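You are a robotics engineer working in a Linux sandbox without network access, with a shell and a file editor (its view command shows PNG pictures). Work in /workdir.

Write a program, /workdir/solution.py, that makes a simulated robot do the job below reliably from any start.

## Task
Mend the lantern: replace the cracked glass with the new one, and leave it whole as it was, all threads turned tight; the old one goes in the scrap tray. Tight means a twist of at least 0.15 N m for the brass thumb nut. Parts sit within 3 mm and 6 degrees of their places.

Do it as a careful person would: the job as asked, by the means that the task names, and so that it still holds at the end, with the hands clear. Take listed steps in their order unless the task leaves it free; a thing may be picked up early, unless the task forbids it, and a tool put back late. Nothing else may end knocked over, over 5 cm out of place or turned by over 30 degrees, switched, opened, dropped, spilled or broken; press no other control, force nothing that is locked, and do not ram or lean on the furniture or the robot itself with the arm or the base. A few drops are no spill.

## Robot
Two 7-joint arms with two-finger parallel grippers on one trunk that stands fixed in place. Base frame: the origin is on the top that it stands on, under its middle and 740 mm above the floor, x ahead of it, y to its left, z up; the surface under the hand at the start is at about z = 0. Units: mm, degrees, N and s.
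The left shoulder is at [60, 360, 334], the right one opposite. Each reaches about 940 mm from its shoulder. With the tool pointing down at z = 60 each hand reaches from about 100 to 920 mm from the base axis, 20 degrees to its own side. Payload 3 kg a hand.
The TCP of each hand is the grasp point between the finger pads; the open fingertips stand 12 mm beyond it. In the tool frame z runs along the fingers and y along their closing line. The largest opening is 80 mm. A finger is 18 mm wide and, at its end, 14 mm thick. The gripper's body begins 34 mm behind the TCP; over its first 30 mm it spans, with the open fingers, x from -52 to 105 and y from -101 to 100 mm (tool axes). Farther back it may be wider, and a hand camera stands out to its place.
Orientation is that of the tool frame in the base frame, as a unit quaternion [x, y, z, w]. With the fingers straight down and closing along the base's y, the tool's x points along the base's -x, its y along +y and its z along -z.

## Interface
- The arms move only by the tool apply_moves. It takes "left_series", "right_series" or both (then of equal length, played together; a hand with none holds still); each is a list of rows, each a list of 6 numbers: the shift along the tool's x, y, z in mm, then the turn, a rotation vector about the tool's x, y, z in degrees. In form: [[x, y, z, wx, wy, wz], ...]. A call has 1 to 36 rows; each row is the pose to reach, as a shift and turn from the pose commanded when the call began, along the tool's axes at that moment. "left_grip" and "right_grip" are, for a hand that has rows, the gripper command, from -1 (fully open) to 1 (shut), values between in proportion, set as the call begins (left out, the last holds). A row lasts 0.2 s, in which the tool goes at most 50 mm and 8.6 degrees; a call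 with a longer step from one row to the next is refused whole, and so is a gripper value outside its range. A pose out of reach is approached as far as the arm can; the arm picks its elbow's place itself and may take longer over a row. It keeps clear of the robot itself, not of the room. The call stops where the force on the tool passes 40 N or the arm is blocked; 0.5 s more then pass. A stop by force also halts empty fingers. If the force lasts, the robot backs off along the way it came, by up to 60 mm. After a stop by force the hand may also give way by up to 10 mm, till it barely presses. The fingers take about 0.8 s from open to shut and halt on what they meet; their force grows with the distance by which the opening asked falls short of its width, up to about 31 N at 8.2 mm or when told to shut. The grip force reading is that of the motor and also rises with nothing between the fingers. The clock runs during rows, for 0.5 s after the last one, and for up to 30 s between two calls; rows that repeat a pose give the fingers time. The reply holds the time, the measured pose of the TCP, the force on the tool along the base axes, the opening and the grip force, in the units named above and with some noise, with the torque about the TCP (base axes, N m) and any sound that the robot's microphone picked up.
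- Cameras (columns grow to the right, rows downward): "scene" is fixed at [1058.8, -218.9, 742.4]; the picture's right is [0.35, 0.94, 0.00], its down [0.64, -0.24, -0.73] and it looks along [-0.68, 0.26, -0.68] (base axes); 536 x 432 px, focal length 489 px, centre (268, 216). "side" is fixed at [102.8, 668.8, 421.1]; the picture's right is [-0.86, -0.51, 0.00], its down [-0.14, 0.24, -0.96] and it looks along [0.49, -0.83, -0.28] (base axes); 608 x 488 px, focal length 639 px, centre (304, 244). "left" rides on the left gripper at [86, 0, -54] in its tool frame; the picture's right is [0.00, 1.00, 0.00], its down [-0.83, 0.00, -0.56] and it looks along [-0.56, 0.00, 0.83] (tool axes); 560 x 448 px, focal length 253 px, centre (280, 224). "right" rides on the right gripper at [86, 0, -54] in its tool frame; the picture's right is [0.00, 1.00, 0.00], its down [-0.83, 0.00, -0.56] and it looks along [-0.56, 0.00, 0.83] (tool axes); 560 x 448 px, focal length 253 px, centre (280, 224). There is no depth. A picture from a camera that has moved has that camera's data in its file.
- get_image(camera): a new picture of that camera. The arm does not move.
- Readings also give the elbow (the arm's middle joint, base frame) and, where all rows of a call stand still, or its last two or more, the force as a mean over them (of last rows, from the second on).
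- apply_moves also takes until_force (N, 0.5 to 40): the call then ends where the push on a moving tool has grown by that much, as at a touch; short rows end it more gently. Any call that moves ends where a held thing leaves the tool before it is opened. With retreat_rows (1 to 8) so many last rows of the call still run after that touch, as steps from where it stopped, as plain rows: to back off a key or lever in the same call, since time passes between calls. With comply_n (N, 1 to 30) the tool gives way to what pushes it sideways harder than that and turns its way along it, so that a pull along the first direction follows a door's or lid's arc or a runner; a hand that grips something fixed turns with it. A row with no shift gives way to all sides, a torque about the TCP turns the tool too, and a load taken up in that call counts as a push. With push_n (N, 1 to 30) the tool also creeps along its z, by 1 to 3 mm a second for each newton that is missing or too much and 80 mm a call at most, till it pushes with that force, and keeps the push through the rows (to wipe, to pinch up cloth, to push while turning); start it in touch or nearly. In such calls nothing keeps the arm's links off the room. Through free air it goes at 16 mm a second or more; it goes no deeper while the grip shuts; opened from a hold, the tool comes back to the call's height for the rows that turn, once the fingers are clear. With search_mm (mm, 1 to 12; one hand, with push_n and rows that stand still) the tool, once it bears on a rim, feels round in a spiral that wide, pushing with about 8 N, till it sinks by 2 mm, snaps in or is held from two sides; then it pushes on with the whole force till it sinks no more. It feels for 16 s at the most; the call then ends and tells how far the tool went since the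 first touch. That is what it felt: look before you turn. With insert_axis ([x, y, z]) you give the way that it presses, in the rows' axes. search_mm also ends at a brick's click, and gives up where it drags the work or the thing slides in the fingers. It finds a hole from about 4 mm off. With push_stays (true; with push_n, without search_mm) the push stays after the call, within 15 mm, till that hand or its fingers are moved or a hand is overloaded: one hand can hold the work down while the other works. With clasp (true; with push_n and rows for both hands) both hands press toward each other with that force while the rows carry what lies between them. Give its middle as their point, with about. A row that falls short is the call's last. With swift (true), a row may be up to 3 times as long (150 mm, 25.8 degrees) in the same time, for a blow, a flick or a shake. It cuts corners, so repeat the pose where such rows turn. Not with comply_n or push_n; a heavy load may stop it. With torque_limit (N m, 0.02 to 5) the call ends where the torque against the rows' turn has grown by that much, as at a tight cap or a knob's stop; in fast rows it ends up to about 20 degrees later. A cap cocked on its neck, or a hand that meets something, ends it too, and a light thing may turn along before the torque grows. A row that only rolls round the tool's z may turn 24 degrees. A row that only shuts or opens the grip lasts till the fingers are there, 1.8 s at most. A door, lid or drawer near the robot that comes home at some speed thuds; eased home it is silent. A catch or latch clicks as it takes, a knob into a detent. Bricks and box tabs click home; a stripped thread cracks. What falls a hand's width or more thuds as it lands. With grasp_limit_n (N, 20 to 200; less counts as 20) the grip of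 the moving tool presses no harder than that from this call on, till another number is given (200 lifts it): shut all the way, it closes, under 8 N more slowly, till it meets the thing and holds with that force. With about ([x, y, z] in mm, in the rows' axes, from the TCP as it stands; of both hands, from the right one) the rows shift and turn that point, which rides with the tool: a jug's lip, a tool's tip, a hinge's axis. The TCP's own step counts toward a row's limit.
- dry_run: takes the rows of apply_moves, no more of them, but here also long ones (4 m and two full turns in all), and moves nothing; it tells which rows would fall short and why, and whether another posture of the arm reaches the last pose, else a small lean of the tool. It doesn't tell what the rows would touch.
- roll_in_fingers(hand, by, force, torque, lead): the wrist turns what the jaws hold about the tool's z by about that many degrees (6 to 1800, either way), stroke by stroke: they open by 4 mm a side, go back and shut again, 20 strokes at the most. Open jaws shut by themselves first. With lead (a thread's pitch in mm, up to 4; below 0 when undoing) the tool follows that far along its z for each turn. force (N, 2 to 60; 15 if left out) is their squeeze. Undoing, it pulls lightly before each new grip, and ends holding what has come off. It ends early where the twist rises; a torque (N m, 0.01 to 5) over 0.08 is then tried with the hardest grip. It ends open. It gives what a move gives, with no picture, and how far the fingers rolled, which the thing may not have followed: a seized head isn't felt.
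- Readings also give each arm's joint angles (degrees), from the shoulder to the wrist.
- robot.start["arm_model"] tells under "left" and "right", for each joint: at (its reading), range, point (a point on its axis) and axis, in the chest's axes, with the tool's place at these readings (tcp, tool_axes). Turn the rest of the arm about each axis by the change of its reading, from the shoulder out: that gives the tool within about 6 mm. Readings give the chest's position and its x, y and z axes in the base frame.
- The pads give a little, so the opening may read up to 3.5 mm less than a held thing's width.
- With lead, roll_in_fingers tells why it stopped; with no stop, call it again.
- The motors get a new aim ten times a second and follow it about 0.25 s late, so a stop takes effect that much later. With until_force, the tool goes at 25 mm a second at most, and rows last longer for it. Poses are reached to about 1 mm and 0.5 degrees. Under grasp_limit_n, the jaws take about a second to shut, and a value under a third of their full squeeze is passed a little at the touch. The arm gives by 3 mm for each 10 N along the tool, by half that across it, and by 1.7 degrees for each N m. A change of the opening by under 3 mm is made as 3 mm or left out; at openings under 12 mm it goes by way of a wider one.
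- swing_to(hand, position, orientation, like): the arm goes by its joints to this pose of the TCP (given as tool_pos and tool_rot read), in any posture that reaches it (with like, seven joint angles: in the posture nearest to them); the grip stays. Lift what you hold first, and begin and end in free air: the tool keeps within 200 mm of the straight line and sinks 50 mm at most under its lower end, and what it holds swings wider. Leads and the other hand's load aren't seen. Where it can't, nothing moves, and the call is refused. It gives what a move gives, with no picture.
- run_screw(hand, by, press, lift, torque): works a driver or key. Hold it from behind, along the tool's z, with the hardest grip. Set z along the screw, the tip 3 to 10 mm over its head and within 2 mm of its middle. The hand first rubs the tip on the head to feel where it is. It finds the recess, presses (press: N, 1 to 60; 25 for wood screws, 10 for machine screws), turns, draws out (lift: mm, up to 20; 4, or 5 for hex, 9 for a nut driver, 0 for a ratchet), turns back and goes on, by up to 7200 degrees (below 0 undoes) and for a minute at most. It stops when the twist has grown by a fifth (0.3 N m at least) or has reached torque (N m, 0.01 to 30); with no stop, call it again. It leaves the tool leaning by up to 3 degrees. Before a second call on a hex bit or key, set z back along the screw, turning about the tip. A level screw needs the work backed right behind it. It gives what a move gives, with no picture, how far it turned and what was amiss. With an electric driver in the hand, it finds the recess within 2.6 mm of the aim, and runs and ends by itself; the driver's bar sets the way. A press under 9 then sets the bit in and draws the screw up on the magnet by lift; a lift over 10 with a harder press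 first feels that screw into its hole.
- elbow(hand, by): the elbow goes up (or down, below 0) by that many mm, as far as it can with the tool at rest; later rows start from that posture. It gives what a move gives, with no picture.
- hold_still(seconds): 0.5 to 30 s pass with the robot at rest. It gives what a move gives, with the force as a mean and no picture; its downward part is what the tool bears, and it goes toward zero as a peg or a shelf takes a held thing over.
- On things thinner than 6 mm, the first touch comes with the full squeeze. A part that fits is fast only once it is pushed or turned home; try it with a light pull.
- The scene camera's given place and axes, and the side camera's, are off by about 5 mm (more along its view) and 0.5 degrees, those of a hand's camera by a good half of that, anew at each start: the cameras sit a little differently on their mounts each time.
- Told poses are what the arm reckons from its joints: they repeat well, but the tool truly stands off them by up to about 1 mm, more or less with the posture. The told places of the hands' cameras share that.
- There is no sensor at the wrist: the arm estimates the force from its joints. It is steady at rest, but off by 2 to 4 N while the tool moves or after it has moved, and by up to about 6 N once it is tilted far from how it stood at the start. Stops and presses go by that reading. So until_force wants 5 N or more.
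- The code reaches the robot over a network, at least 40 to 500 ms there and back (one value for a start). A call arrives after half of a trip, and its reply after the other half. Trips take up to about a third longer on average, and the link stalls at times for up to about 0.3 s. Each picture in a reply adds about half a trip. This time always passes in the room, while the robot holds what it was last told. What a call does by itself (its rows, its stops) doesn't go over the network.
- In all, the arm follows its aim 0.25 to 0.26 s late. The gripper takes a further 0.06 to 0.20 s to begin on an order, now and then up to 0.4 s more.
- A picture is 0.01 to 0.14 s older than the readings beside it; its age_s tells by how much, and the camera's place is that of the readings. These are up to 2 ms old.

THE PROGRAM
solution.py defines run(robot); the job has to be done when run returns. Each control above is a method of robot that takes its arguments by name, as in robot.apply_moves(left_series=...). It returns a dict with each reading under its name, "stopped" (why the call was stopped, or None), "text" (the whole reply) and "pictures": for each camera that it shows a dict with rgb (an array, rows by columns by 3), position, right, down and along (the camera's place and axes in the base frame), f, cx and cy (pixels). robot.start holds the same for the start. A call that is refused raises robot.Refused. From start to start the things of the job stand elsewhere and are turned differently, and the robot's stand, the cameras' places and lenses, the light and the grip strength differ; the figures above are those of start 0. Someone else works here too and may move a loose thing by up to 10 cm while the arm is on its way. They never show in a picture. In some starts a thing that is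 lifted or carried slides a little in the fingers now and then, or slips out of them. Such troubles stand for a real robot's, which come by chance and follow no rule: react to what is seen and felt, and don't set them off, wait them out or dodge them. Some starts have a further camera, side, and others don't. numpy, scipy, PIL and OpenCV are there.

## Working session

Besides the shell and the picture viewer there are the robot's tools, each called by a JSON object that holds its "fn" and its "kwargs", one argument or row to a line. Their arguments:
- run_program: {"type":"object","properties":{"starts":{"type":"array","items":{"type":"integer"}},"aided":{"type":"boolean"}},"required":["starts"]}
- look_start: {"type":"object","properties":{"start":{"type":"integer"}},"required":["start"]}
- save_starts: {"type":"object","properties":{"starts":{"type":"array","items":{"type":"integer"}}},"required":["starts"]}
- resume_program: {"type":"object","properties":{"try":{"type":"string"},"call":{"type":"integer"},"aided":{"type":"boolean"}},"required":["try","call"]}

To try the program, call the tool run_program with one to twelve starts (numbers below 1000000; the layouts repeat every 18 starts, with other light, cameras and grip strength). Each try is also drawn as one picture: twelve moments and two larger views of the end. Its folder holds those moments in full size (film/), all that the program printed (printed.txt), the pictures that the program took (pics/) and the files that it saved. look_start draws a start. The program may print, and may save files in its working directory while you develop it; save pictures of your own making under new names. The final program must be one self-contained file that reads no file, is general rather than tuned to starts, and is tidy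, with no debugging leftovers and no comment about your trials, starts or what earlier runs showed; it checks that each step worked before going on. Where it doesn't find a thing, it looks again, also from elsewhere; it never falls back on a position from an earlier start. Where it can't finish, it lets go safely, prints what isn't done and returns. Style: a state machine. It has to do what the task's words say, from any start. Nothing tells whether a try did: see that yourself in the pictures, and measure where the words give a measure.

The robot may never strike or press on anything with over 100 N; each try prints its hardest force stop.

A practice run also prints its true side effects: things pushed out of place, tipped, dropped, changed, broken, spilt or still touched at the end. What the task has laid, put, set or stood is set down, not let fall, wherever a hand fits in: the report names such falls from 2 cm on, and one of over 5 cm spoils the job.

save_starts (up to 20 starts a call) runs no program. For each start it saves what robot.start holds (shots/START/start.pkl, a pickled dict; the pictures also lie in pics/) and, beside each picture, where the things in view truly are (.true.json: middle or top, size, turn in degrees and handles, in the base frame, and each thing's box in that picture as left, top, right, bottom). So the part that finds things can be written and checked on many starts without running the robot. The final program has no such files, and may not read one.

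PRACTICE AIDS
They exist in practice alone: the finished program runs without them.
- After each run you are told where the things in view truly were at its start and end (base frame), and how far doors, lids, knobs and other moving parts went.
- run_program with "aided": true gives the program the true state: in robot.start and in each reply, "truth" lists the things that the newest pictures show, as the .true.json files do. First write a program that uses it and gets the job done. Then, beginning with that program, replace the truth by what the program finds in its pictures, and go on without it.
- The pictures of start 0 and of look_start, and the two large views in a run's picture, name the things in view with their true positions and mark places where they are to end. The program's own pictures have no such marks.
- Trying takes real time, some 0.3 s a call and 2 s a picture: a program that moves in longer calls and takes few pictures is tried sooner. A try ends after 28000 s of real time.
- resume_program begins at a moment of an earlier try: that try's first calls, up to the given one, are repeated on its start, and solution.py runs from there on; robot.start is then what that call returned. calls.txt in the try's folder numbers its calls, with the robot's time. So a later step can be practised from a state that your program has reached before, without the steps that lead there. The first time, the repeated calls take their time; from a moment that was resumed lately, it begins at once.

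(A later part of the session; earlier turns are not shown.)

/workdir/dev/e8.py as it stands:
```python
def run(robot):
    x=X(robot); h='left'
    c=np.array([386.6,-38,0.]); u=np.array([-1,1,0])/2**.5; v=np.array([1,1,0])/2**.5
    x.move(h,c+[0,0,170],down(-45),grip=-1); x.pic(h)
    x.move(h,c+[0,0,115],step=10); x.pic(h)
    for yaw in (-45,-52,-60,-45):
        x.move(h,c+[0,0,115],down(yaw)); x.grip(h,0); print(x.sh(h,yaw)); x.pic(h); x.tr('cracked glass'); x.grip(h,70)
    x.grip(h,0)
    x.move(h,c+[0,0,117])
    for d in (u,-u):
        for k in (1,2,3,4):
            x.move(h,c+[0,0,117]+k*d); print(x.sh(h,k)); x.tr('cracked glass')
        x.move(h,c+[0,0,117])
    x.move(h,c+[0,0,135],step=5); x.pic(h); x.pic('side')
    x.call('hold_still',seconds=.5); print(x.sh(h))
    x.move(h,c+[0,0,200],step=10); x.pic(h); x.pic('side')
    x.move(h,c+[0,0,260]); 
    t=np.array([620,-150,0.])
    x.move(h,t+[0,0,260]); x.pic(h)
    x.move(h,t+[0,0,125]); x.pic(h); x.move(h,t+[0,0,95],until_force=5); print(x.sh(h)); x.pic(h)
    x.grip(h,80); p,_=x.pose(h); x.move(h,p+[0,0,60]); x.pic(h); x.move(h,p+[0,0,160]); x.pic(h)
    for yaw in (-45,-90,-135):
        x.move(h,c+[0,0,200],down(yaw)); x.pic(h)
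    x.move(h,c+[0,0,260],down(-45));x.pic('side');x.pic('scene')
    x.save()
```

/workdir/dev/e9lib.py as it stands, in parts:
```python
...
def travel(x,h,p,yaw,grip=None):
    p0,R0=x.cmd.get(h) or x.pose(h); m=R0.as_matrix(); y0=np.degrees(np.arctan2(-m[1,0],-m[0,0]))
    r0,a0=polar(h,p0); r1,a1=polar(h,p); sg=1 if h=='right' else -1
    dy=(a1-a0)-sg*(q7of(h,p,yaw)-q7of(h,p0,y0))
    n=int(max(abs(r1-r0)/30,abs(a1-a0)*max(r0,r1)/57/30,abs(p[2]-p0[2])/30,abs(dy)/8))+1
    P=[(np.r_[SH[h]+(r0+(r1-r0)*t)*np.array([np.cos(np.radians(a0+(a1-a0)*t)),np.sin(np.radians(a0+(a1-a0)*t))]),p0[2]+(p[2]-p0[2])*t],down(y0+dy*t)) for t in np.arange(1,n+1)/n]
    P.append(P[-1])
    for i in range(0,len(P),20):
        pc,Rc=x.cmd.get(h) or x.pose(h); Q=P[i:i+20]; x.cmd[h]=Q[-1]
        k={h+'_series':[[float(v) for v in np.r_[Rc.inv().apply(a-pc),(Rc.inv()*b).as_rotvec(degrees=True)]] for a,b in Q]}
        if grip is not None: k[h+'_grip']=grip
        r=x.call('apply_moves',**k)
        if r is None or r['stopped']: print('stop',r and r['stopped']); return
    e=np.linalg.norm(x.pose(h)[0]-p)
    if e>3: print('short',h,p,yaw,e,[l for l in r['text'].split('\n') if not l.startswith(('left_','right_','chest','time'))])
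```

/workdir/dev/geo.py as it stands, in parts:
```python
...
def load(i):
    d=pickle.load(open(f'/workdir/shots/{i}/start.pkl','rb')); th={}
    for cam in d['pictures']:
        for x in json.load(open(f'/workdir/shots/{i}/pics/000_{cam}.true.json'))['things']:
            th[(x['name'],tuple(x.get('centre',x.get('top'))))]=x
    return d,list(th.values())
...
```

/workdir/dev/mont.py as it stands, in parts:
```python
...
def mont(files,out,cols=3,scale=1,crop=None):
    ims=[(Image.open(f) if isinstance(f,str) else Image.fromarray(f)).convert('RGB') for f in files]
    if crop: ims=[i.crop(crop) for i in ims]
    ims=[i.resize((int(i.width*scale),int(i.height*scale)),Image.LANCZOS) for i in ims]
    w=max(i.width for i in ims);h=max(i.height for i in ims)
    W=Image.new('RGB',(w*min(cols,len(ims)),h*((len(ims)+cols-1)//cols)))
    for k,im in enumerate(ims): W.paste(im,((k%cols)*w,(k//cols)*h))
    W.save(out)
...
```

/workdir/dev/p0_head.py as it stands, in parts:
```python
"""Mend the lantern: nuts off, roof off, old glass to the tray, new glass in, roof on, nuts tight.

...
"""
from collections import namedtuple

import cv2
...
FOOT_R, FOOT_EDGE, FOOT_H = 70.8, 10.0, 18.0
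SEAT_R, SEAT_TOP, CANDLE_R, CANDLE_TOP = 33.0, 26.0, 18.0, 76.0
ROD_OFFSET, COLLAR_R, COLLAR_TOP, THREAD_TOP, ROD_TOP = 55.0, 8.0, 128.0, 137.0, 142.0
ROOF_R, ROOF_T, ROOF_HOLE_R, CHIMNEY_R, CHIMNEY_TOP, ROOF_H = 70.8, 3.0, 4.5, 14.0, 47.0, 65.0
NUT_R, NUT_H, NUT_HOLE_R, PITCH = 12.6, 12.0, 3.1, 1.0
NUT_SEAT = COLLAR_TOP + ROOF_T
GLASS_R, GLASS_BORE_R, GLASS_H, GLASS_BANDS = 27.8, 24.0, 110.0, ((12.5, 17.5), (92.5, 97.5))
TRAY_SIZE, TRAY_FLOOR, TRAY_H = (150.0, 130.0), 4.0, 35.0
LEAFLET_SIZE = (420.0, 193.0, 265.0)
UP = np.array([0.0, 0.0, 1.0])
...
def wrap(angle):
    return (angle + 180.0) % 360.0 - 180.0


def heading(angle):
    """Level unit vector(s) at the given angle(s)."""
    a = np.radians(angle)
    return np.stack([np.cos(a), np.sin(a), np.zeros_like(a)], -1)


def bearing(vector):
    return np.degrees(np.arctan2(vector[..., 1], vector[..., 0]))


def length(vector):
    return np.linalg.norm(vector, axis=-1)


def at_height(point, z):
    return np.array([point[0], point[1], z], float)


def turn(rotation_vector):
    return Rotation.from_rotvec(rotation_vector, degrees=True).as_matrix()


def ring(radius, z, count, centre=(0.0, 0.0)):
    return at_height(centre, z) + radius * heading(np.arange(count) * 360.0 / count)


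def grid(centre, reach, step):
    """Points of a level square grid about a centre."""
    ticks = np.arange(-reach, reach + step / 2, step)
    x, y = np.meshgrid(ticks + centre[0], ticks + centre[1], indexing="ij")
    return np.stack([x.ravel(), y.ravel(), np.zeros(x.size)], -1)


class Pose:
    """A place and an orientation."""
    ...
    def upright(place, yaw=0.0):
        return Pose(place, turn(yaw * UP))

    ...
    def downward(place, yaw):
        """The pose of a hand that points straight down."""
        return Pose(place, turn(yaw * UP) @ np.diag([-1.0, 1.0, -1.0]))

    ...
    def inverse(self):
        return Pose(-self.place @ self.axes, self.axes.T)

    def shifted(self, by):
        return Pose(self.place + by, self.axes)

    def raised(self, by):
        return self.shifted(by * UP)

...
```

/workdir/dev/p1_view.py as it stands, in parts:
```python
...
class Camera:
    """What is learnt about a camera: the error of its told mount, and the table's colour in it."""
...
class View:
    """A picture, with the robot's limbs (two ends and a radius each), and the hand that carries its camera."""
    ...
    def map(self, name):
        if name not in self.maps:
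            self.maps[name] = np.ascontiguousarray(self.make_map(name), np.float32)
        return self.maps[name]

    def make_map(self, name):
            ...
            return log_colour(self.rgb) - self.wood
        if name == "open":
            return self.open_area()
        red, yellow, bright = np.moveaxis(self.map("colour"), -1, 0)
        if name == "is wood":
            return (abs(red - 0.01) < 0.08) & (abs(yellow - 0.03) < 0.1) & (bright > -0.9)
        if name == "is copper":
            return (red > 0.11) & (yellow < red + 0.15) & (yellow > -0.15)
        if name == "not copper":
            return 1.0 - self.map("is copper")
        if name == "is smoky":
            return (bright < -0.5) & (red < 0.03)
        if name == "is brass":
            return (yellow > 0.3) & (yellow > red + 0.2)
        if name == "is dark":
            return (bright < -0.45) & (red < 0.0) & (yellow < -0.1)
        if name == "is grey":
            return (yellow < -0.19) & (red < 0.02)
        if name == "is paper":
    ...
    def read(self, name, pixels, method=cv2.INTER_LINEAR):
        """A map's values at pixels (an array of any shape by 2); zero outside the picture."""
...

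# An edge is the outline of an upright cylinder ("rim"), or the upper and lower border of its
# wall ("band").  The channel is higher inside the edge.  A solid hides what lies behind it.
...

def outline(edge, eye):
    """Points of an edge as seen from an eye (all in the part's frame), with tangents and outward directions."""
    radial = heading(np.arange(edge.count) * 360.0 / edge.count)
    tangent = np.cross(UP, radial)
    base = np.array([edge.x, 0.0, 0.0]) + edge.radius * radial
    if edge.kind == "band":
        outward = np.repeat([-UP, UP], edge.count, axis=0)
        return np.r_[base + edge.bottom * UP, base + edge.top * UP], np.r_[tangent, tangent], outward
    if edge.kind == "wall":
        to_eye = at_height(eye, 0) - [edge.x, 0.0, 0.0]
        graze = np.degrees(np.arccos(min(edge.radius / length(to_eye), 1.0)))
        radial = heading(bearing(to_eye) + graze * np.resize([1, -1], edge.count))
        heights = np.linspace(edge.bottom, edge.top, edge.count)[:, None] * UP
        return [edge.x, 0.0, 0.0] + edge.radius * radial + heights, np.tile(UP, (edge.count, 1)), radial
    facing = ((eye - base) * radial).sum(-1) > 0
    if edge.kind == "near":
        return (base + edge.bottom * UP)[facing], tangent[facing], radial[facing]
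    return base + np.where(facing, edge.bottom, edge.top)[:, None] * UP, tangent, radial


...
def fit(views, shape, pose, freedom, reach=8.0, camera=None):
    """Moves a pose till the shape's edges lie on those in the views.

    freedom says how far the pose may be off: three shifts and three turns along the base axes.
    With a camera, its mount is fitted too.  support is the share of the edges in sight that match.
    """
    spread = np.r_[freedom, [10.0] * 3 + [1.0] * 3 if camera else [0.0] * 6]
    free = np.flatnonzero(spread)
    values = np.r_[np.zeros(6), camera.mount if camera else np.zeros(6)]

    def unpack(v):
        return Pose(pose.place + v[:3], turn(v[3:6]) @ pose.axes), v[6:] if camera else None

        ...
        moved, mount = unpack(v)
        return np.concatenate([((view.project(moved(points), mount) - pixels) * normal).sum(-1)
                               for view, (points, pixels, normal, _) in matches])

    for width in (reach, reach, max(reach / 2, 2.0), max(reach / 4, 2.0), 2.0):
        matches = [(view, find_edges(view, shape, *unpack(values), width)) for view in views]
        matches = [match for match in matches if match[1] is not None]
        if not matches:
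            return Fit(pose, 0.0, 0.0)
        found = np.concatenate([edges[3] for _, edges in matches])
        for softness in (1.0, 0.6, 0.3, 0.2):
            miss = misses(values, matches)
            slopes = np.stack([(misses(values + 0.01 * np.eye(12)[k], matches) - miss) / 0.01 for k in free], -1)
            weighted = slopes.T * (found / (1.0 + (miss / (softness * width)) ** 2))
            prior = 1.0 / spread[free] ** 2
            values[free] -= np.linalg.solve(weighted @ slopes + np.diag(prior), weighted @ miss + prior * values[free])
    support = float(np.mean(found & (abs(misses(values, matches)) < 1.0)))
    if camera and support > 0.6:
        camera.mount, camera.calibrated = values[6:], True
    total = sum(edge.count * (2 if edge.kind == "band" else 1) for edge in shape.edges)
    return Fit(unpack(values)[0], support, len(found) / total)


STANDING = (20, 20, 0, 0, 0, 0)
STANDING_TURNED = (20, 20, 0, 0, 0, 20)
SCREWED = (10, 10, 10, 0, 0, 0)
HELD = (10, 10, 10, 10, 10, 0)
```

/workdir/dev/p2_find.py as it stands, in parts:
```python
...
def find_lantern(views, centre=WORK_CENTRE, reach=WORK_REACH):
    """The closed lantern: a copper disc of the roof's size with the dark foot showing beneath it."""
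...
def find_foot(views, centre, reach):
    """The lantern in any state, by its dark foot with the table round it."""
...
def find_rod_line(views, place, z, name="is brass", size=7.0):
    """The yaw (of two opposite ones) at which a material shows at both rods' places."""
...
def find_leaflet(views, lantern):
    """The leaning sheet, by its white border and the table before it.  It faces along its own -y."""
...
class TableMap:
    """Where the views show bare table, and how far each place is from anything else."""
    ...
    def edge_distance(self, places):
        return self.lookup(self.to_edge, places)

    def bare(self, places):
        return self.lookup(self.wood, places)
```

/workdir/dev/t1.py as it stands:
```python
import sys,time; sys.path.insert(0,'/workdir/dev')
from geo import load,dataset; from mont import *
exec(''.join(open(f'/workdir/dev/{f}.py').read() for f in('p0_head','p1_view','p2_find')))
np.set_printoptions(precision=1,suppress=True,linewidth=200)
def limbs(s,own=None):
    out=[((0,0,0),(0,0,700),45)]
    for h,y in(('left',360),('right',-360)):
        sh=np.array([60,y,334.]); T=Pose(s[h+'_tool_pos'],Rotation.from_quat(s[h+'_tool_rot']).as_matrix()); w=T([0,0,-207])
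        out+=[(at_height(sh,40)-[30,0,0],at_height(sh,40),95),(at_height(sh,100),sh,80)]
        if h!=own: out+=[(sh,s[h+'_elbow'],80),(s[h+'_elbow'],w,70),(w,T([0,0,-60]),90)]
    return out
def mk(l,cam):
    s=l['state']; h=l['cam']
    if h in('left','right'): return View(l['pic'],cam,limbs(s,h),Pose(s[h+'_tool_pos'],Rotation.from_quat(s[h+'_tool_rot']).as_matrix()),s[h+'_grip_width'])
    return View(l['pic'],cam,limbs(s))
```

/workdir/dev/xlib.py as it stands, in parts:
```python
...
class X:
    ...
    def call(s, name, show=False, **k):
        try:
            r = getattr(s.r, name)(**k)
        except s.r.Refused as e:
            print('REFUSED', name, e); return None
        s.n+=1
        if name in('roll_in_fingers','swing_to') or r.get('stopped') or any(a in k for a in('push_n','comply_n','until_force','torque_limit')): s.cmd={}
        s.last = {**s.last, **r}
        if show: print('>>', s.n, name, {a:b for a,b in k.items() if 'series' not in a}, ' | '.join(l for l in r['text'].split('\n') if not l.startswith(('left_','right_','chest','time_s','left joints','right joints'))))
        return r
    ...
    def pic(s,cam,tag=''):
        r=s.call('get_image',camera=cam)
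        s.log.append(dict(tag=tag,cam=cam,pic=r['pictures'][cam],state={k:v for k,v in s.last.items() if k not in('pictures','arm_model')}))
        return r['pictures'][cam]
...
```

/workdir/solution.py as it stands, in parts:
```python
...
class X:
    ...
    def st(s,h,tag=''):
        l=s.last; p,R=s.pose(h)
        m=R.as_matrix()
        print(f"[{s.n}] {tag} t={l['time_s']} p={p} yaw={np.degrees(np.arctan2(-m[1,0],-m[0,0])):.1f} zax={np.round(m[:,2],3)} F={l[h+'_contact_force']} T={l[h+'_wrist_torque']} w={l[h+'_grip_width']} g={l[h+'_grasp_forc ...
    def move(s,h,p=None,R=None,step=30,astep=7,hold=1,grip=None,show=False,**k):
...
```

```bash
cd /workdir/dev; python3 - <<'E'
p=open('p1_view.py').read()
p=p.replace("three shifts and three turns along the base axes.","three shifts and three turns along the part's own axes.")
p=p.replace("return Pose(pose.place + v[:3], turn(v[3:6]) @ pose.axes), v[6:] if camera else None","return pose * Pose(v[:3], turn(v[3:6])), v[6:] if camera else None")
open('p1_view.py','w').write(p)
E
cat > p3_arm.py <<'E'


# ---------------------------------------------------------------------------------- clearance

# What stands in the room: a rectangle widened by a radius, whose top rises from front to back.
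Block = namedtuple("Block", "pose half_x half_y radius front back")


def post(place, radius, top):
    return Block(Pose.upright(at_height(place, 0)), 0.0, 0.0, radius, top, top)


def lift_needed(discs, blocks, margin):
    """How far level discs (x, y, z, radius) must rise to clear the blocks; below 0 where they do."""
    floor = np.full(discs.shape[:-1], -1000.0)
    reach = discs[..., 3] + margin
    for block in blocks:
        local = block.pose.inverse()(discs[..., :3])
        near = length((abs(local[..., :2]) - [block.half_x, block.half_y]).clip(0)) < block.radius + reach
        part = ((local[..., 1] + reach + block.half_y) / max(2 * block.half_y, 1.0)).clip(0, 1)
        floor = np.where(near, np.maximum(floor, block.front + (block.back - block.front) * part), floor)
    return (floor + 0.6 * margin - discs[..., 2]).max(-1)


# ---------------------------------------------------------------------------------- the arms

class Trouble(Exception):
    """A step did not work."""


def line(start, end, step, turn_step=7.5):
    """Poses along the straight way from a pose (left out) to another."""
    shift = end.place - start.place
    rotation = Rotation.from_matrix(end.axes @ start.axes.T).as_rotvec(degrees=True)
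    count = int(max(length(shift) / step, length(rotation) / turn_step)) + 1
    return [Pose(start.place + t * shift, turn(t * rotation) @ start.axes) for t in np.arange(1, count + 1) / count]


class Arm:
    """One arm with its hand and camera.  The aim is the pose last commanded."""
    UPPER_ARM, FOREARM, WRIST_BACK, WRIST_UP = 326.6, 392.8, 88.0, 207.0
    MAX_ROWS, WIDE, MARGIN = 36, 80.0, 14.0

    def __init__(self, robot, readings, side):
        self.robot, self.readings, self.side = robot, readings, side
        self.outward = 1.0 if side == "left" else -1.0
        model = readings["arm_model"][side]
        self.shoulder = Pose(readings["chest position"], np.array(readings["chest axes"]).T)(model["point"][1])
        self.roll_range = model["range"][6]
        self.camera, self.aim, self.load, self.parked = Camera(), self.pose, None, None

    def reading(self, name):
        return np.array(self.readings[f"{self.side}_{name}"], float)

    @property
    def pose(self):
        return Pose(self.reading("tool_pos"), Rotation.from_quat(self.reading("tool_rot")).as_matrix())

    @property
    def opening(self):
        return float(self.reading("grip_width"))

    def polar(self, place):
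        """Distance and direction of a place from the shoulder, seen from above."""
        offset = at_height(place, 0) - at_height(self.shoulder, 0)
        return float(length(offset)), float(bearing(offset))

    def roll(self, pose):
        """About what the last joint reads at a pose."""
        middle = np.mean(self.roll_range)
        return middle + wrap(self.outward * (pose.yaw - self.polar(pose.place)[1]) - middle)

    def wrist(self, pose):
        return pose([0, 0, -self.WRIST_UP]) - self.WRIST_BACK * heading(self.polar(pose.place)[1])

    def spans(self, pose):
        """Whether a pose lies in the arm's range, the rest of the robot left aside."""
        return (self.polar(pose.place)[0] > 270 and 265 < length(self.wrist(pose) - self.shoulder) < 700
                and self.roll_range[0] + 3 < self.roll(pose) < self.roll_range[1] - 3)

    def limbs(self, whole):
        """The arm's fixed column or all of it, and its load, as they hide things in pictures."""
        foot, elbow, wrist = at_height(self.shoulder, 40), self.reading("elbow"), self.wrist(self.pose)
        limbs = [(foot - [30, 0, 0], foot, 95), (at_height(foot, 100), self.shoulder, 80)]
        if whole:
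            limbs += [(self.shoulder, elbow, 80), (elbow, wrist, 70), (wrist, self.pose([0, 0, -60]), 90)]
        return limbs

    def discs(self, pose, opening):
        """The underside of hand, forearm and load at a pose."""
        hand = [(0, side * (opening / 2 + out), z, radius) for side in (-1, 1) for out, z, radius in ((7, 12, 11), (17, -10, 14))]
        hand += [(0, y, -34, 32) for y in np.linspace(-69, 69, 5)]
        hand += [(-26, 0, -34, 26), (55, 0, -34, 26), (80, 0, -34, 26), (0, 0, -80, 60)]
        discs = [np.r_[pose(disc[:3]), disc[3]] for disc in hand]
        wrist = self.wrist(pose)
        span = length(self.shoulder - wrist)
        along = (self.shoulder - wrist) / span
        across = (UP - along * along[2]) / length(along[:2])
        cosine = np.clip((self.FOREARM ** 2 + span ** 2 - self.UPPER_ARM ** 2) / (2 * self.FOREARM * span), -1, 1)
        forearm = cosine * along + np.sqrt(1 - cosine ** 2) * across
        discs += [np.r_[wrist + out * forearm - 65 * UP, 55] for out in np.linspace(0, self.FOREARM, 6)]
        if self.load:
            carried = pose * self.load.held
            sag = self.load.radius * np.sin(np.radians(carried.tilt))
            discs += [np.r_[carried([0, 0, z]) - sag * UP, self.load.radius] for z in np.linspace(0, self.load.height, 3)]
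        return np.array(discs)

    def rows(self, poses):
        rows, last = [], np.zeros(3)
        for pose in poses:
            step = self.aim.inverse() * pose
            rotation = Rotation.from_matrix(step.axes).as_rotvec(degrees=True)
            other_way = rotation * (1 - 360.0 / max(length(rotation), 1e-9))
            last = min(rotation, other_way, key=lambda way: length(way - last))
            rows.append([round(float(value), 3) + 0.0 for value in np.r_[step.place, last]])
        return rows

    def call(self, control, **arguments):
        try:
            reply = getattr(self.robot, control)(**arguments)
        except self.robot.Refused as refusal:
            raise Trouble(f"{control} was refused: {refusal}") from refusal
        self.readings.update(reply)
        return reply

    def can(self, poses):
        """Whether the robot itself finds a way through the poses in reach and clear of its body."""
        chosen = np.unique(np.linspace(0, len(poses) - 1, self.MAX_ROWS).round().astype(int))
        try:
            reply = self.robot.dry_run(**{f"{self.side}_series": self.rows([poses[i] for i in chosen])})
        except self.robot.Refused:
            return False
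        return "every row is in reach" in reply["text"]

    def play(self, poses, opening=None, **options):
        """Sends the tool through poses.  Tells whether a limit given in the options ended the move."""
        self.parked, feeling = None, bool(options)
        if opening is not None:
            options[f"{self.side}_grip"] = float(np.clip(1 - 2 * opening / self.WIDE, -1, 1))
        for first in range(0, len(poses), self.MAX_ROWS):
            batch = poses[first:first + self.MAX_ROWS]
            reply = self.call("apply_moves", **{f"{self.side}_series": self.rows(batch)}, **options)
            astray = length(self.pose.place - batch[-1].place) > 8.0
            self.aim = self.pose if reply["stopped"] or astray or "push_n" in options else batch[-1]
            if self.load and not self.load.fits(self.opening):
                raise Trouble(f"the {self.load.name} left the fingers")
            if reply["stopped"] and feeling:
                return True
            if reply["stopped"] or (astray and not feeling):
                raise Trouble(f"the {self.side} arm did not get there: {reply['stopped'] or 'out of reach'}")
        return False

    def grip(self, opening):
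        self.play([self.aim], opening)

    def move(self, goal, step=25.0):
        self.play(line(self.aim, goal, step) + [goal])

    def settle(self, goal):
        """Moves to a pose in free air, and corrects for what the arm falls short."""
        for _ in range(3):
            self.aim = self.pose
            self.move(goal, 15.0)
            if length(self.pose.place - goal.place) < 0.35:
                break

    def feel(self, rise, step, force=6.0):
        """Moves up or down till it meets something, and tells whether it did."""
        return self.play(line(self.aim, self.aim.raised(rise), step), until_force=force)

    def rolled(self, yaw):
        """Poses that only roll the hand from its aim to a yaw."""
        angle = wrap(self.aim.yaw - yaw)
        count = int(abs(angle) / 23.5) + 1
        return [self.aim * Pose(np.zeros(3), turn(angle * t * UP)) for t in np.arange(1, count + 1) / count]

    def route(self, goal, blocks, detour, opening):
        """Poses from the aim to a goal: round the shoulder, and over the blocks with a margin.

        A load is carried no higher than it has to be; an empty hand stays up till it is there.
        """
        start, step = self.aim, 24.0 if self.load else 36.0
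        (r0, a0), (r1, a1) = self.polar(start.place), self.polar(goal.place)
        spin = a1 - a0 + self.outward * (self.roll(goal) - self.roll(start))
        leans = [Rotation.from_matrix(Pose.downward(p.place, p.yaw).axes.T @ p.axes).as_rotvec(degrees=True)
                 for p in (start, goal)]
        way = abs(r1 - r0) + np.pi * abs(detour) + np.radians(abs(a1 - a0)) * (max(r0, r1) + abs(detour))
        count = int(max(way / step, (abs(spin) + length(leans[1] - leans[0])) / 8.0)) + 1
        poses = []
        for t in np.linspace(0, 1, count + 1):
            place = self.shoulder + (r0 + t * (r1 - r0) + detour * np.sin(np.pi * t)) * heading(a0 + t * (a1 - a0))
            z = (min if self.load else max)(start.place[2], goal.place[2])
            poses.append(Pose.downward(at_height(place, z), start.yaw + t * spin)
                         * Pose(np.zeros(3), turn(leans[0] + t * (leans[1] - leans[0]))))
        discs = np.array([self.discs(pose, opening) for pose in poses])
        lifts = ndimage.maximum_filter1d(lift_needed(discs, blocks, self.MARGIN).clip(0), 3)
        lifts = np.minimum(np.maximum.accumulate(lifts), np.maximum.accumulate(lifts[::-1])[::-1])
        path = [start]
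        for pose in [pose.raised(lift) for pose, lift in zip(poses, lifts)] + [goal]:
            rise = pose.place[2] - path[-1].place[2]
            if abs(rise) > 10.0:
                corner = path[-1].raised(rise) if rise > 0 else pose.raised(-rise)
                path += line(path[-1], corner, 1.3 * step, 8.3) + [corner]
            path += line(path[-1], pose, 1.3 * step, 8.3)
        return path[1:] + [goal]

    def plan(self, poses, blocks, opening):
        """A way to the first of some poses from which the others can be reached too, or None."""
        if not all(self.spans(pose) for pose in poses):
            return None
        far = length(poses[0].place[:2] - self.aim.place[:2]) > 80
        paths = [self.route(poses[0], blocks, detour, opening) for detour in ((0, -90, 90, -180) if far else (0,))]
        paths.sort(key=lambda path: max(pose.place[2] for pose in path) + 1.5 * len(path))
        for path in paths:
            if all(self.spans(pose) for pose in path[2:]) and self.can(path + poses[1:]):
                return path
        return None

    def parkings(self, target):
        """Poses in which this arm leaves a place to the other: off to its side, or in line with the place.

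        In line, the bulges of the shoulder stand to both sides of the place and not toward it.
        """
        distance, toward = self.polar(target)
        aside = self.outward * np.clip(self.outward * toward + 95, 10, 50)
        stands = [(aside, 430, 400)]
        if distance < 330:
            stands += [(angle, radius, z) for angle, radius, z in ((wrap(toward + 180), 600, 500), (toward, 500, 700))
                       if -60 < self.outward * angle < 115]
        return [Pose.downward(at_height(self.shoulder + radius * heading(angle), z), angle) for angle, radius, z in stands]

    def park(self, pose):
        self.move(Pose(at_height(self.aim.place, max(self.aim.place[2], 380.0)), self.aim.axes), 36.0)
        posture = [float(-self.outward * pose.yaw), 0.0, 0.0, 100.0, 0.0, 70.0, 0.0]
        self.call("swing_to", hand=self.side, position=pose.place.tolist(),
                  orientation=Rotation.from_matrix(pose.axes).as_quat().tolist(), like=posture)
        self.aim, self.parked = self.pose, pose
E
cd /workdir; grep -n "stopped\|STOP" runs/009_start0/printed.txt | head; cat runs/011_start7/printed.txt | cut -c1-220 | head -40
```

```text
26: p=[ 620.5 -151.3  102. ] y=-45.0 F=[0.8, 0.6, 1.3] Tz=-0.05 w=54.7 g=30.9 STOP
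left nutB 0  short: row 4 (row 4: the arm would meet the robot's body; short by 113.0 mm and 0.0 degrees; another posture of the arm reaches the last pose)
left ctr115 0  short: row 4 (row 4: the arm would meet the robot's body; short by 184.0 mm and 0.0 degrees; another posture of the arm reaches the last pose)
left glass 0  short: row 3, 4 (row 3: the arm would meet the robot's body; short by 258.0 mm and 0.0 degrees; no clear posture reaches the last pose from here; it does with the tool turned by [15.0, 0.0, 0.0] degrees abo
left nutB 90  short: row 4 (row 4: the arm would meet the robot's body; short by 113.0 mm and 0.0 degrees; another posture of the arm reaches the last pose)
left ctr115 90  short: row 4 (row 4: the arm would meet the robot's body; short by 184.0 mm and 0.0 degrees; no clear posture reaches the last pose from here; it does with the tool turned by [-11.0, 11.0, 0.0] degrees ab
left glass 90  short: row 2, 3, 4 (row 2: joint 2, 7 at its end (1 is at the shoulder); short by 1.0 mm and 26.0 degrees; no clear posture reaches the last pose from here; it does with the tool turned by [0.0, -15.0, 0.0
left nutB 180  short: row 4 (row 4: joint 2, 4 at its end (1 is at the shoulder); short by 88.0 mm and 0.0 degrees; another posture of the arm reaches the last pose)
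left ctr115 180  short: row 4 (row 4: joint 2, 4 at its end (1 is at the shoulder); short by 167.0 mm and 0.0 degrees; another posture of the arm reaches the last pose)
left glass 180  short: row 3, 4 (row 3: joint 2, 4 at its end (1 is at the shoulder); short by 235.0 mm and 0.0 degrees; no clear posture reaches the last pose from here; it does with the tool turned by [15.0, 0.0, 0.0] 
left nutB -90  short: row 4 (row 4: the arm would meet the robot's body; short by 113.0 mm and 0.0 degrees; another posture of the arm reaches the last pose)
left ctr115 -90  short: row 4 (row 4: the arm would meet the robot's body; short by 184.0 mm and 0.0 degrees; no clear posture reaches the last pose from here; it does with the tool turned by [11.0, 11.0, 0.0] degrees ab
left glass -90  short: row 3, 4 (row 3: the arm would meet the robot's body; short by 262.0 mm and 0.0 degrees; no clear posture reaches the last pose from here; it does with the tool turned by [15.0, 0.0, 0.0] degrees a
left parked 25 [-26.0, -22.4, 0.8, 114.3, 0.3, 88.2, -0.2] [449.8, 541.6, 519.9]    yaw -180..165
right hand would fall short: row 5 (row 5: the arm would meet the other arm; short by 45.0 mm and 0.0 degrees; another posture of the arm reaches the last pose)
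right hand would fall short: row 3, 4, 5 (row 3: joint 1 at its end (1 is at the shoulder); short by 124.0 mm and 0.0 degrees; another posture of the arm reaches the last pose)
nutA      OOOOOOOJOOOOOOOOOOOOOOOO
nutB      OOOOOOOJOOOOOOOOOOOOOOOO
ctr115    OOOOOOOJOOOOOOOOOOOOOOOO
every row is in reach
ctr230    ....OOOJOOOOOO..OOOOO...
glass     OOOOOOOJJJOOOOOOOOOOOOOO
glass200  OOOOOOOJJJOOOOOOOOOOOOOO
left parked 60 [-41.5, -24.5, -15.4, 125.4, -6.4, 78.6, 5.8] [274.8, 732.1, 450.1]    yaw -180..165
nutA      OOOOOOOJOOOOOOOOOOOOOOOO
nutB      OOOOOOOJOOOOOOOOOOOOOOOO
ctr115    OOOOOOOJOOOOOOOOOOOOOOOO
ctr230    ..OOOOOJOOOOOOOOOOOOOO..
glass     OOOOOOOOJJOOOOOOOOOOOOOO
glass200  OOOOOOOOJJOOOOOOOOOOOOOO
left parked 130 [-75.6, -22.2, -47.9, 123.6, -17.3, 72.5, 14.1] [-248.3, 727.5, 399.8]    yaw -180..165
nutA      OOOOOOOJOOOOOOOOOOOOOOOO
nutB      OOOOOOOJOOOOOOOOOOOOOOOO
ctr115    OOOOOOOJOOOOOOOOOOOOOOOO
ctr230    OOOOOOOJOOOOOOOOOOOOOOOO
right hand would fall short: row 5 (row 5: the arm would meet the robot's body; short by 4.0 mm and 0.0 degrees; no clear posture reaches the last pose from here; it does with the tool turned by [15.0, 0.0, 0.0] degrees 
glass     OO.?OOOJJ?OOOO.......OOO
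glass200  OO.....JJ?OOOO.......OOO
left parked -20 [3.5, 9.5, 21.1, 48.9, -4.1, 122.2, 2.3] [529.9, 188.8, 700.6]    yaw -180..165
nutA      ...OOOOJOOO.....OOOO....
nutB      .......JOO..............
```

```bash
cd /workdir/dev; cat > /tmp/a.py <<'E'
import sys; sys.path.insert(0,'/workdir/dev')
from t1 import *
import pickle
L=pickle.load(open(f'/workdir/runs/008_start0/log.pkl','rb'))
ims=[]
for i in (0,2,8,11):
    l=L[i]; h=l['cam']; print(i,l['state'][h+'_tool_pos'],l['state'][h+'_grip_width'])
    ims.append(l['pic']['rgb'][190:400,180:380])
L=pickle.load(open(f'/workdir/runs/009_start0/log.pkl','rb'))
for i in (0,1,2,3):
    l=L[i]; h=l['cam']; print(i,l['state'][h+'_tool_pos'],l['state'][h+'_grip_width'])
    ims.append(cv2.resize(l['pic']['rgb'][0:420,80:480],None,fx=.5,fy=.5,interpolation=cv2.INTER_AREA))
mont(ims,'/workdir/v/a.png',4,2)
E
python3 /tmp/a.py
```

```text
0 [349.4, 4.0, 174.8] 40.0
2 [350.2, 4.1, 172.8] 22.7
8 [427.3, -74.3, 172.7] 22.7
11 [530.3, 6.7, 60.8] 44.6
0 [387.3, -38.7, 170.5] 79.6
1 [387.7, -38.5, 115.3] 79.6
2 [387.7, -38.4, 115.4] 54.4
3 [387.7, -38.5, 115.3] 55.4
```

View /workdir/v/a.png

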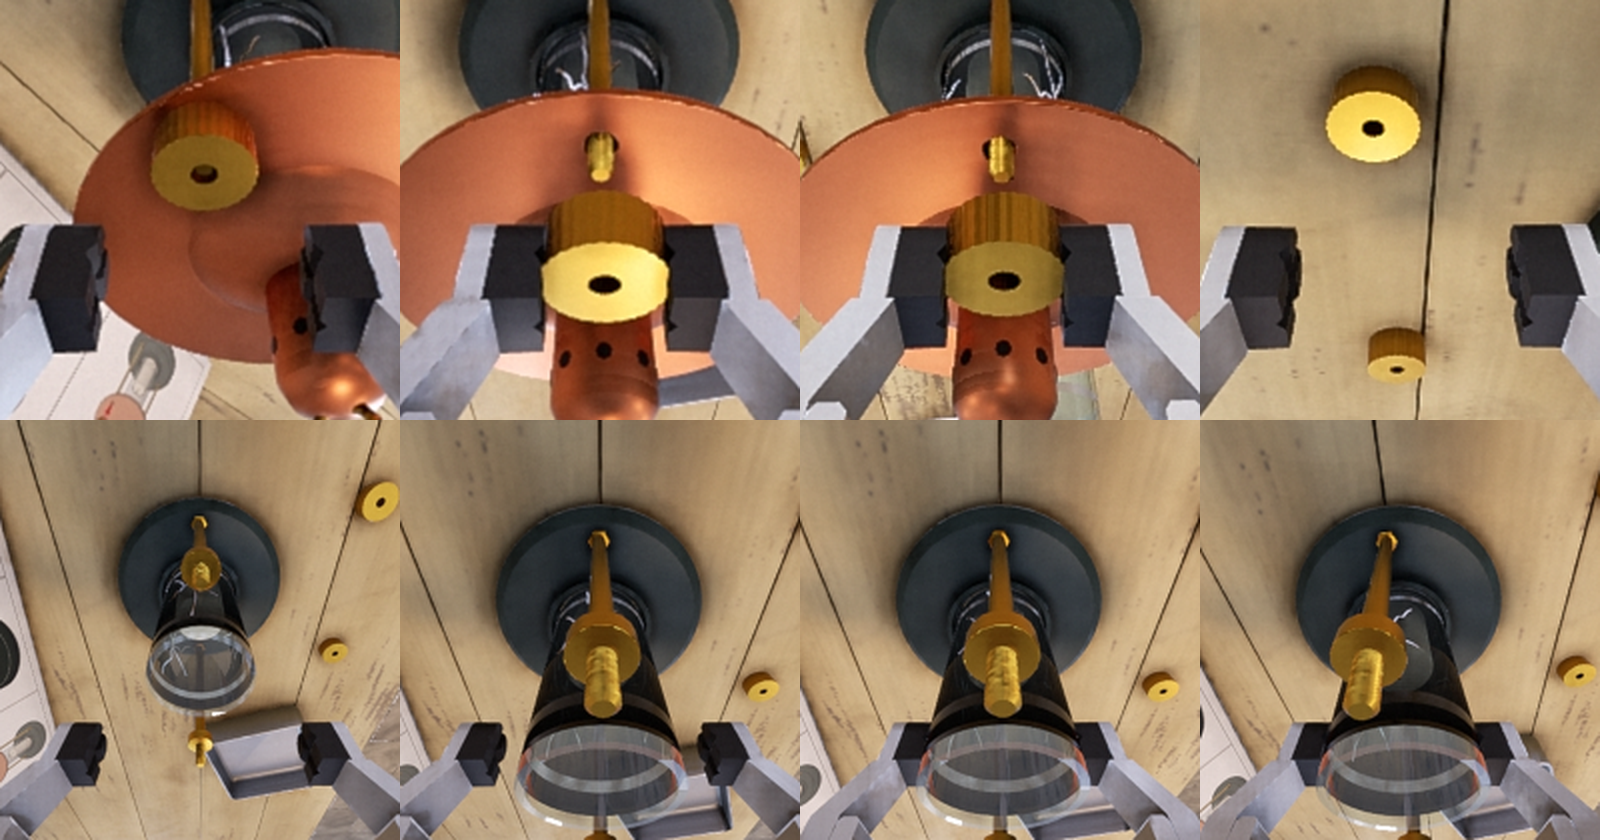

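```bash
cd /workdir/dev; python3 - <<'E'
p=open('p1_view.py').read()
a=p.index('# An edge is'); b=p.index('def outline')
p=p[:a]+'''# An edge belongs to an upright cylinder: its outline round both ends ("rim"), the near half of its
# lower end ("near"), its two sides ("wall"), or the borders of a stripe round it ("band").  The
# channel is higher inside the edge.  A solid hides what lies behind it.  A shape is taken as seen
# when the share of its edges that match is enough.
Edge = namedtuple("Edge", "kind channel x radius bottom top count")
Solid = namedtuple("Solid", "x radius bottom top")
Shape = namedtuple("Shape", "edges solids enough")
Fit = namedtuple("Fit", "pose support good")

NUT = Shape([Edge("rim", "brass", 0, NUT_R, NUT_H, NUT_H, 48),
             Edge("rim", "dark", 0, NUT_HOLE_R, NUT_H, NUT_H, 12)], [], 0.55)
ROD_TIP = Shape([Edge("wall", "brass", 0, ROD_R, NUT_SEAT + 2, ROD_TOP - 3, 24)], [], 0.6)
ROOF = Shape([Edge("rim", "copper", 0, ROOF_R, 0, ROOF_T, 90)]
             + [Edge("rim", "not copper", x, ROOF_HOLE_R, ROOF_T, ROOF_T, 20) for x in (-ROD_OFFSET, ROD_OFFSET)],
             [Solid(0, CHIMNEY_R + 1, 10, CHIMNEY_TOP), Solid(0, 9, CHIMNEY_TOP, ROOF_H), Solid(0, 24, 5, 10)], 0.55)
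NEW_GLASS = Shape([Edge("band", "haze", 0, GLASS_R, low, high, 36) for low, high in GLASS_BANDS]
                  + [Edge("rim", "haze", 0, GLASS_R, GLASS_H, GLASS_H, 48),
                     Edge("rim", "clear", 0, GLASS_BORE_R, GLASS_H, GLASS_H, 48),
                     Edge("wall", "haze", 0, GLASS_R, 5, 90, 24)], [], 0.28)
OLD_GLASS = Shape([Edge("wall", "dark", 0, GLASS_R, 20, 95, 48), Edge("near", "dark", 0, GLASS_R, 0, 0, 24),
                   Edge("rim", "haze", 0, GLASS_R, GLASS_H, GLASS_H, 48)], [], 0.4)


def lantern_shape(roof, nuts):
    """The lantern with or without its roof.  nuts gives for each rod the height of its nut, or None."""
    edges, solids = [Edge("rim", "iron", 0, FOOT_R, 0, FOOT_EDGE, 72)], []
    if roof:
        solids += [Solid(s.x, s.radius, s.bottom + COLLAR_TOP, s.top + COLLAR_TOP) for s in ROOF.solids]
        solids.append(Solid(0, ROOF_R + 2, COLLAR_TOP, NUT_SEAT - 1))
    if nuts == [NUT_SEAT, NUT_SEAT]:
        edges.append(Edge("rim", "copper", 0, ROOF_R, COLLAR_TOP, NUT_SEAT, 60))
    for x, z in zip((ROD_OFFSET, -ROD_OFFSET), nuts):
        if z is not None:
            edges.append(Edge("rim", "brass", x, NUT_R, z + NUT_H, z + NUT_H, 40))
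        elif roof:
            edges.append(ROD_TIP.edges[0]._replace(x=x))
        else:
            edges.append(Edge("rim", "brass", x, COLLAR_R, COLLAR_TOP - 4, COLLAR_TOP, 40))
            solids.append(Solid(x, ROD_R + 0.5, COLLAR_TOP + 1, ROD_TOP))
    return Shape(edges, solids, 0.5)


'''+p[b:]
p=p.replace("return Fit(pose, 0.0, 0.0)","return Fit(pose, 0.0, False)")
a=p.index("    if camera and support > 0.6"); b=p.index("STANDING =")
p=p[:a]+'''    good = support >= shape.enough and len(found) >= 0.2 * sum(edge.count for edge in shape.edges)
    if camera and good:
        camera.mount, camera.calibrated = values[6:], True
    return Fit(unpack(values)[0], support, good)


'''+p[b:]
p=p.replace("HELD = (10, 10, 10, 10, 10, 0)\n","")
p=p.replace('''        if name == "not copper":
            return 1.0 - self.map("is copper")
''','''        if name == "not copper":
            return -self.map("copper")
''')
open('p1_view.py','w').write(p)
p=open('p0_head.py').read()
p=p.replace("ROD_OFFSET, COLLAR_R, COLLAR_TOP, THREAD_TOP, ROD_TOP = 55.0, 8.0, 128.0, 137.0, 142.0","ROD_OFFSET, ROD_R, COLLAR_R, COLLAR_TOP, THREAD_TOP, ROD_TOP = 55.0, 3.0, 8.0, 128.0, 137.0, 142.0")
p=p.replace("from collections import namedtuple\n","from collections import Counter, namedtuple\nfrom enum import Enum\n")
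open('p0_head.py','w').write(p)
E
cat > p4_job.py <<'E'


# ---------------------------------------------------------------------------------- the parts

class Where(Enum):
    LANTERN, HAND, TABLE, TRAY, LOST = range(5)


class Part:
    """A loose part.  tiers are its radii up to given heights; grip is the TCP's height over its underside."""

    def __init__(self, name, shape, finder, tiers, seat, grip, width, opening):
        self.name, self.shape, self.finder, self.tiers, self.seat = name, shape, finder, tiers, np.array(seat, float)
        self.radius, self.height = tiers[0][0], tiers[-1][1]
        self.grip, self.width, self.opening = grip, width, opening
        self.where, self.pose, self.held, self.tight = Where.LANTERN, None, None, False

    def fits(self, opening):
        return abs(opening - self.width) < 4.5

    def blocks(self, place):
        return [post(place, radius, place[2] + top) for radius, top in self.tiers]


def make_nut(end):
    return Part("nut", NUT, find_nut, [(NUT_R, NUT_H)], (end * ROD_OFFSET, 0, NUT_SEAT), 15.0, 23.5, 44.0)


def make_roof():
    tiers = [(ROOF_R, ROOF_T), (35.0, 16.0), (CHIMNEY_R, CHIMNEY_TOP), (10.0, ROOF_H)]
    return Part("roof", ROOF, find_roof, tiers, (0, 0, COLLAR_TOP), 38.0, 27.7, 60.0)


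def make_glass(name, shape, finder):
    return Part(name, shape, finder, [(GLASS_R, GLASS_H)], (0, 0, FOOT_H), 97.0, 55.0, 80.0)


# ---------------------------------------------------------------------------------- the workplace

class Workplace:
    """The robot and what it knows of the table: where things are, how to see them and how to get there."""

    def __init__(self, robot):
        self.robot, self.readings = robot, dict(robot.start)
        self.arms = [Arm(robot, self.readings, side) for side in ("right", "left")]
        self.fixed = {name: Camera() for name in ("scene", "side") if name in robot.start["pictures"]}
        self.main = self.arms[0]
        self.nuts, self.roof = [make_nut(1), make_nut(-1)], make_roof()
        self.old = make_glass("cracked glass", OLD_GLASS, find_old_glass)
        self.new = make_glass("new glass", NEW_GLASS, find_new_glass)
        self.new.where = Where.LOST
        self.parts = self.nuts + [self.roof, self.old, self.new]
        self.lantern = self.tray = self.leaflet = self.table = self.roof_spot = None

    def other(self, arm):
        return self.arms[1 - self.arms.index(arm)]

    def pose_of(self, part):
        if part.where is Where.LANTERN:
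            return Pose.upright(self.lantern(part.seat), self.lantern.yaw)
        return part.pose

    def blocks(self, without=()):
        """All that a hand must keep clear of.  without names parts, "lantern" or "tray"."""
        blocks = [post((0, 0), 50.0, 900.0)] + [post(arm.shoulder, 85.0, 100.0) for arm in self.arms]
        if self.leaflet:
            blocks.append(Block(self.leaflet, LEAFLET_SIZE[0] / 2, LEAFLET_SIZE[1] / 2, 12.0, 10.0, LEAFLET_SIZE[2]))
        if self.tray and "tray" not in without:
            blocks.append(Block(self.tray, TRAY_SIZE[0] / 2, TRAY_SIZE[1] / 2, 5.0, TRAY_H, TRAY_H))
        if self.lantern and "lantern" not in without:
            blocks += [post(self.lantern.place, radius, top)
                       for radius, top in ((FOOT_R, FOOT_H), (SEAT_R, SEAT_TOP), (CANDLE_R, CANDLE_TOP))]
            blocks += [post(self.lantern(nut.seat), COLLAR_R, ROD_TOP) for nut in self.nuts]
        for part in self.parts:
            inside = part.where is Where.LANTERN and ("lantern" in without or not self.lantern)
            if part not in without and not inside and part.where not in (Where.HAND, Where.LOST):
                blocks += part.blocks(self.pose_of(part).place)
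        return blocks

    def room_for(self, radius, without):
        """A test of places: on the table, and with room for a thing of that radius."""
        blocks = self.blocks(without)

        def allowed(places):
            discs = np.c_[places, np.full(len(places), radius)][:, None]
            return (self.table.edge_distance(places) > 0) & (lift_needed(discs, blocks, 0.0) < 0)
        return allowed

    # ------------------------------------------------------------------ getting there

    def try_go(self, arm, choices, opening=None):
        """Moves to the first pose of the first choice (a list of poses) that the arm can do all of."""
        blocks = self.blocks()
        for poses in choices:
            path = arm.plan(poses, blocks, arm.opening if opening is None else opening)
            if path:
                arm.play(path, opening)
                return poses
        return None

    def go(self, arm, choices, opening=None):
        """As try_go, but with the other arm making room, in one way after another."""
        other = self.other(arm)
        poses = self.try_go(arm, choices, opening) if other.parked else None
        for parking in other.parkings(choices[0][0].place) if choices and not poses else ():
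            if not other.parked or length(other.parked.place - parking.place) > 30:
                self.park(other, parking)
                poses = self.try_go(arm, choices, opening)
            if poses:
                break
        if not poses:
            raise Trouble(f"the {arm.side} arm finds no way")
        return poses

    def park(self, arm, parking):
        """Parks an arm, once the other has backed away from its shoulder."""
        other = self.other(arm)
        if arm.polar(other.aim.place)[0] < 340:
            distance, toward = other.polar(other.aim.place)
            places = [at_height(other.shoulder + radius * heading(toward), other.aim.place[2])
                      for radius in np.arange(distance, 300, -40)]
            self.try_go(other, [[Pose(place, other.aim.axes)] for place in places if arm.polar(place)[0] > 340])
        arm.park(parking)

    def yaws_at(self, arm, place):
        """All yaws of the hand at a place, the easiest first."""
        yaws = arm.polar(place)[1] + np.arange(-180.0, 180.0, 15.0)
        return sorted(yaws, key=lambda yaw: abs(wrap(yaw - arm.aim.yaw)) + abs(arm.roll(Pose.downward(place, yaw)) + 20))

    def clear_choices(self, arm, poses, opening, rise, blocks):
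        """For those poses at which the hand is clear: the pose raised, and the pose.  The roomiest come first."""
        choices = []
        for margin in (22.0, 12.0, 5.0):
            clear = [pose for pose in poses if arm.spans(pose) and lift_needed(arm.discs(pose, opening), blocks, margin) < 0]
            poses = [pose for pose in poses if pose not in clear]
            for pose in clear:
                more = lift_needed(arm.discs(pose.raised(rise), opening), self.blocks(), 10.0)
                choices.append([pose.raised(rise + max(more, 0.0)), pose])
        return choices

    # ------------------------------------------------------------------ looking

    def view(self, name, picture=None):
        """A view from a camera: a new one, or of a picture given."""
        picture = picture or self.robot.get_image(camera=name)["pictures"][name]
        limbs = [(np.zeros(3), 700 * UP, 45)] + [limb for arm in self.arms for limb in arm.limbs(arm.side != name)]
        for arm in self.arms:
            if arm.side == name:
                return View(picture, arm.camera, limbs, arm.pose, arm.opening)
        return View(picture, self.fixed[name], limbs)

    def look_round(self, arm, centre, stands, swings):
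        """Views of a place from several sides.  stands are heights and distances to stand back, the best first."""
        views = []
        for swing in swings:
            yaws = arm.polar(centre)[1] + swing + np.array([0, -25, 25])
            choices = [[Pose.downward(at_height(centre, z) - back * heading(yaw), yaw)] for z, back in stands for yaw in yaws]
            if self.try_go(arm, choices, arm.WIDE):
                views.append(self.view(arm.side))
        return views

    def overview(self, arm, centre):
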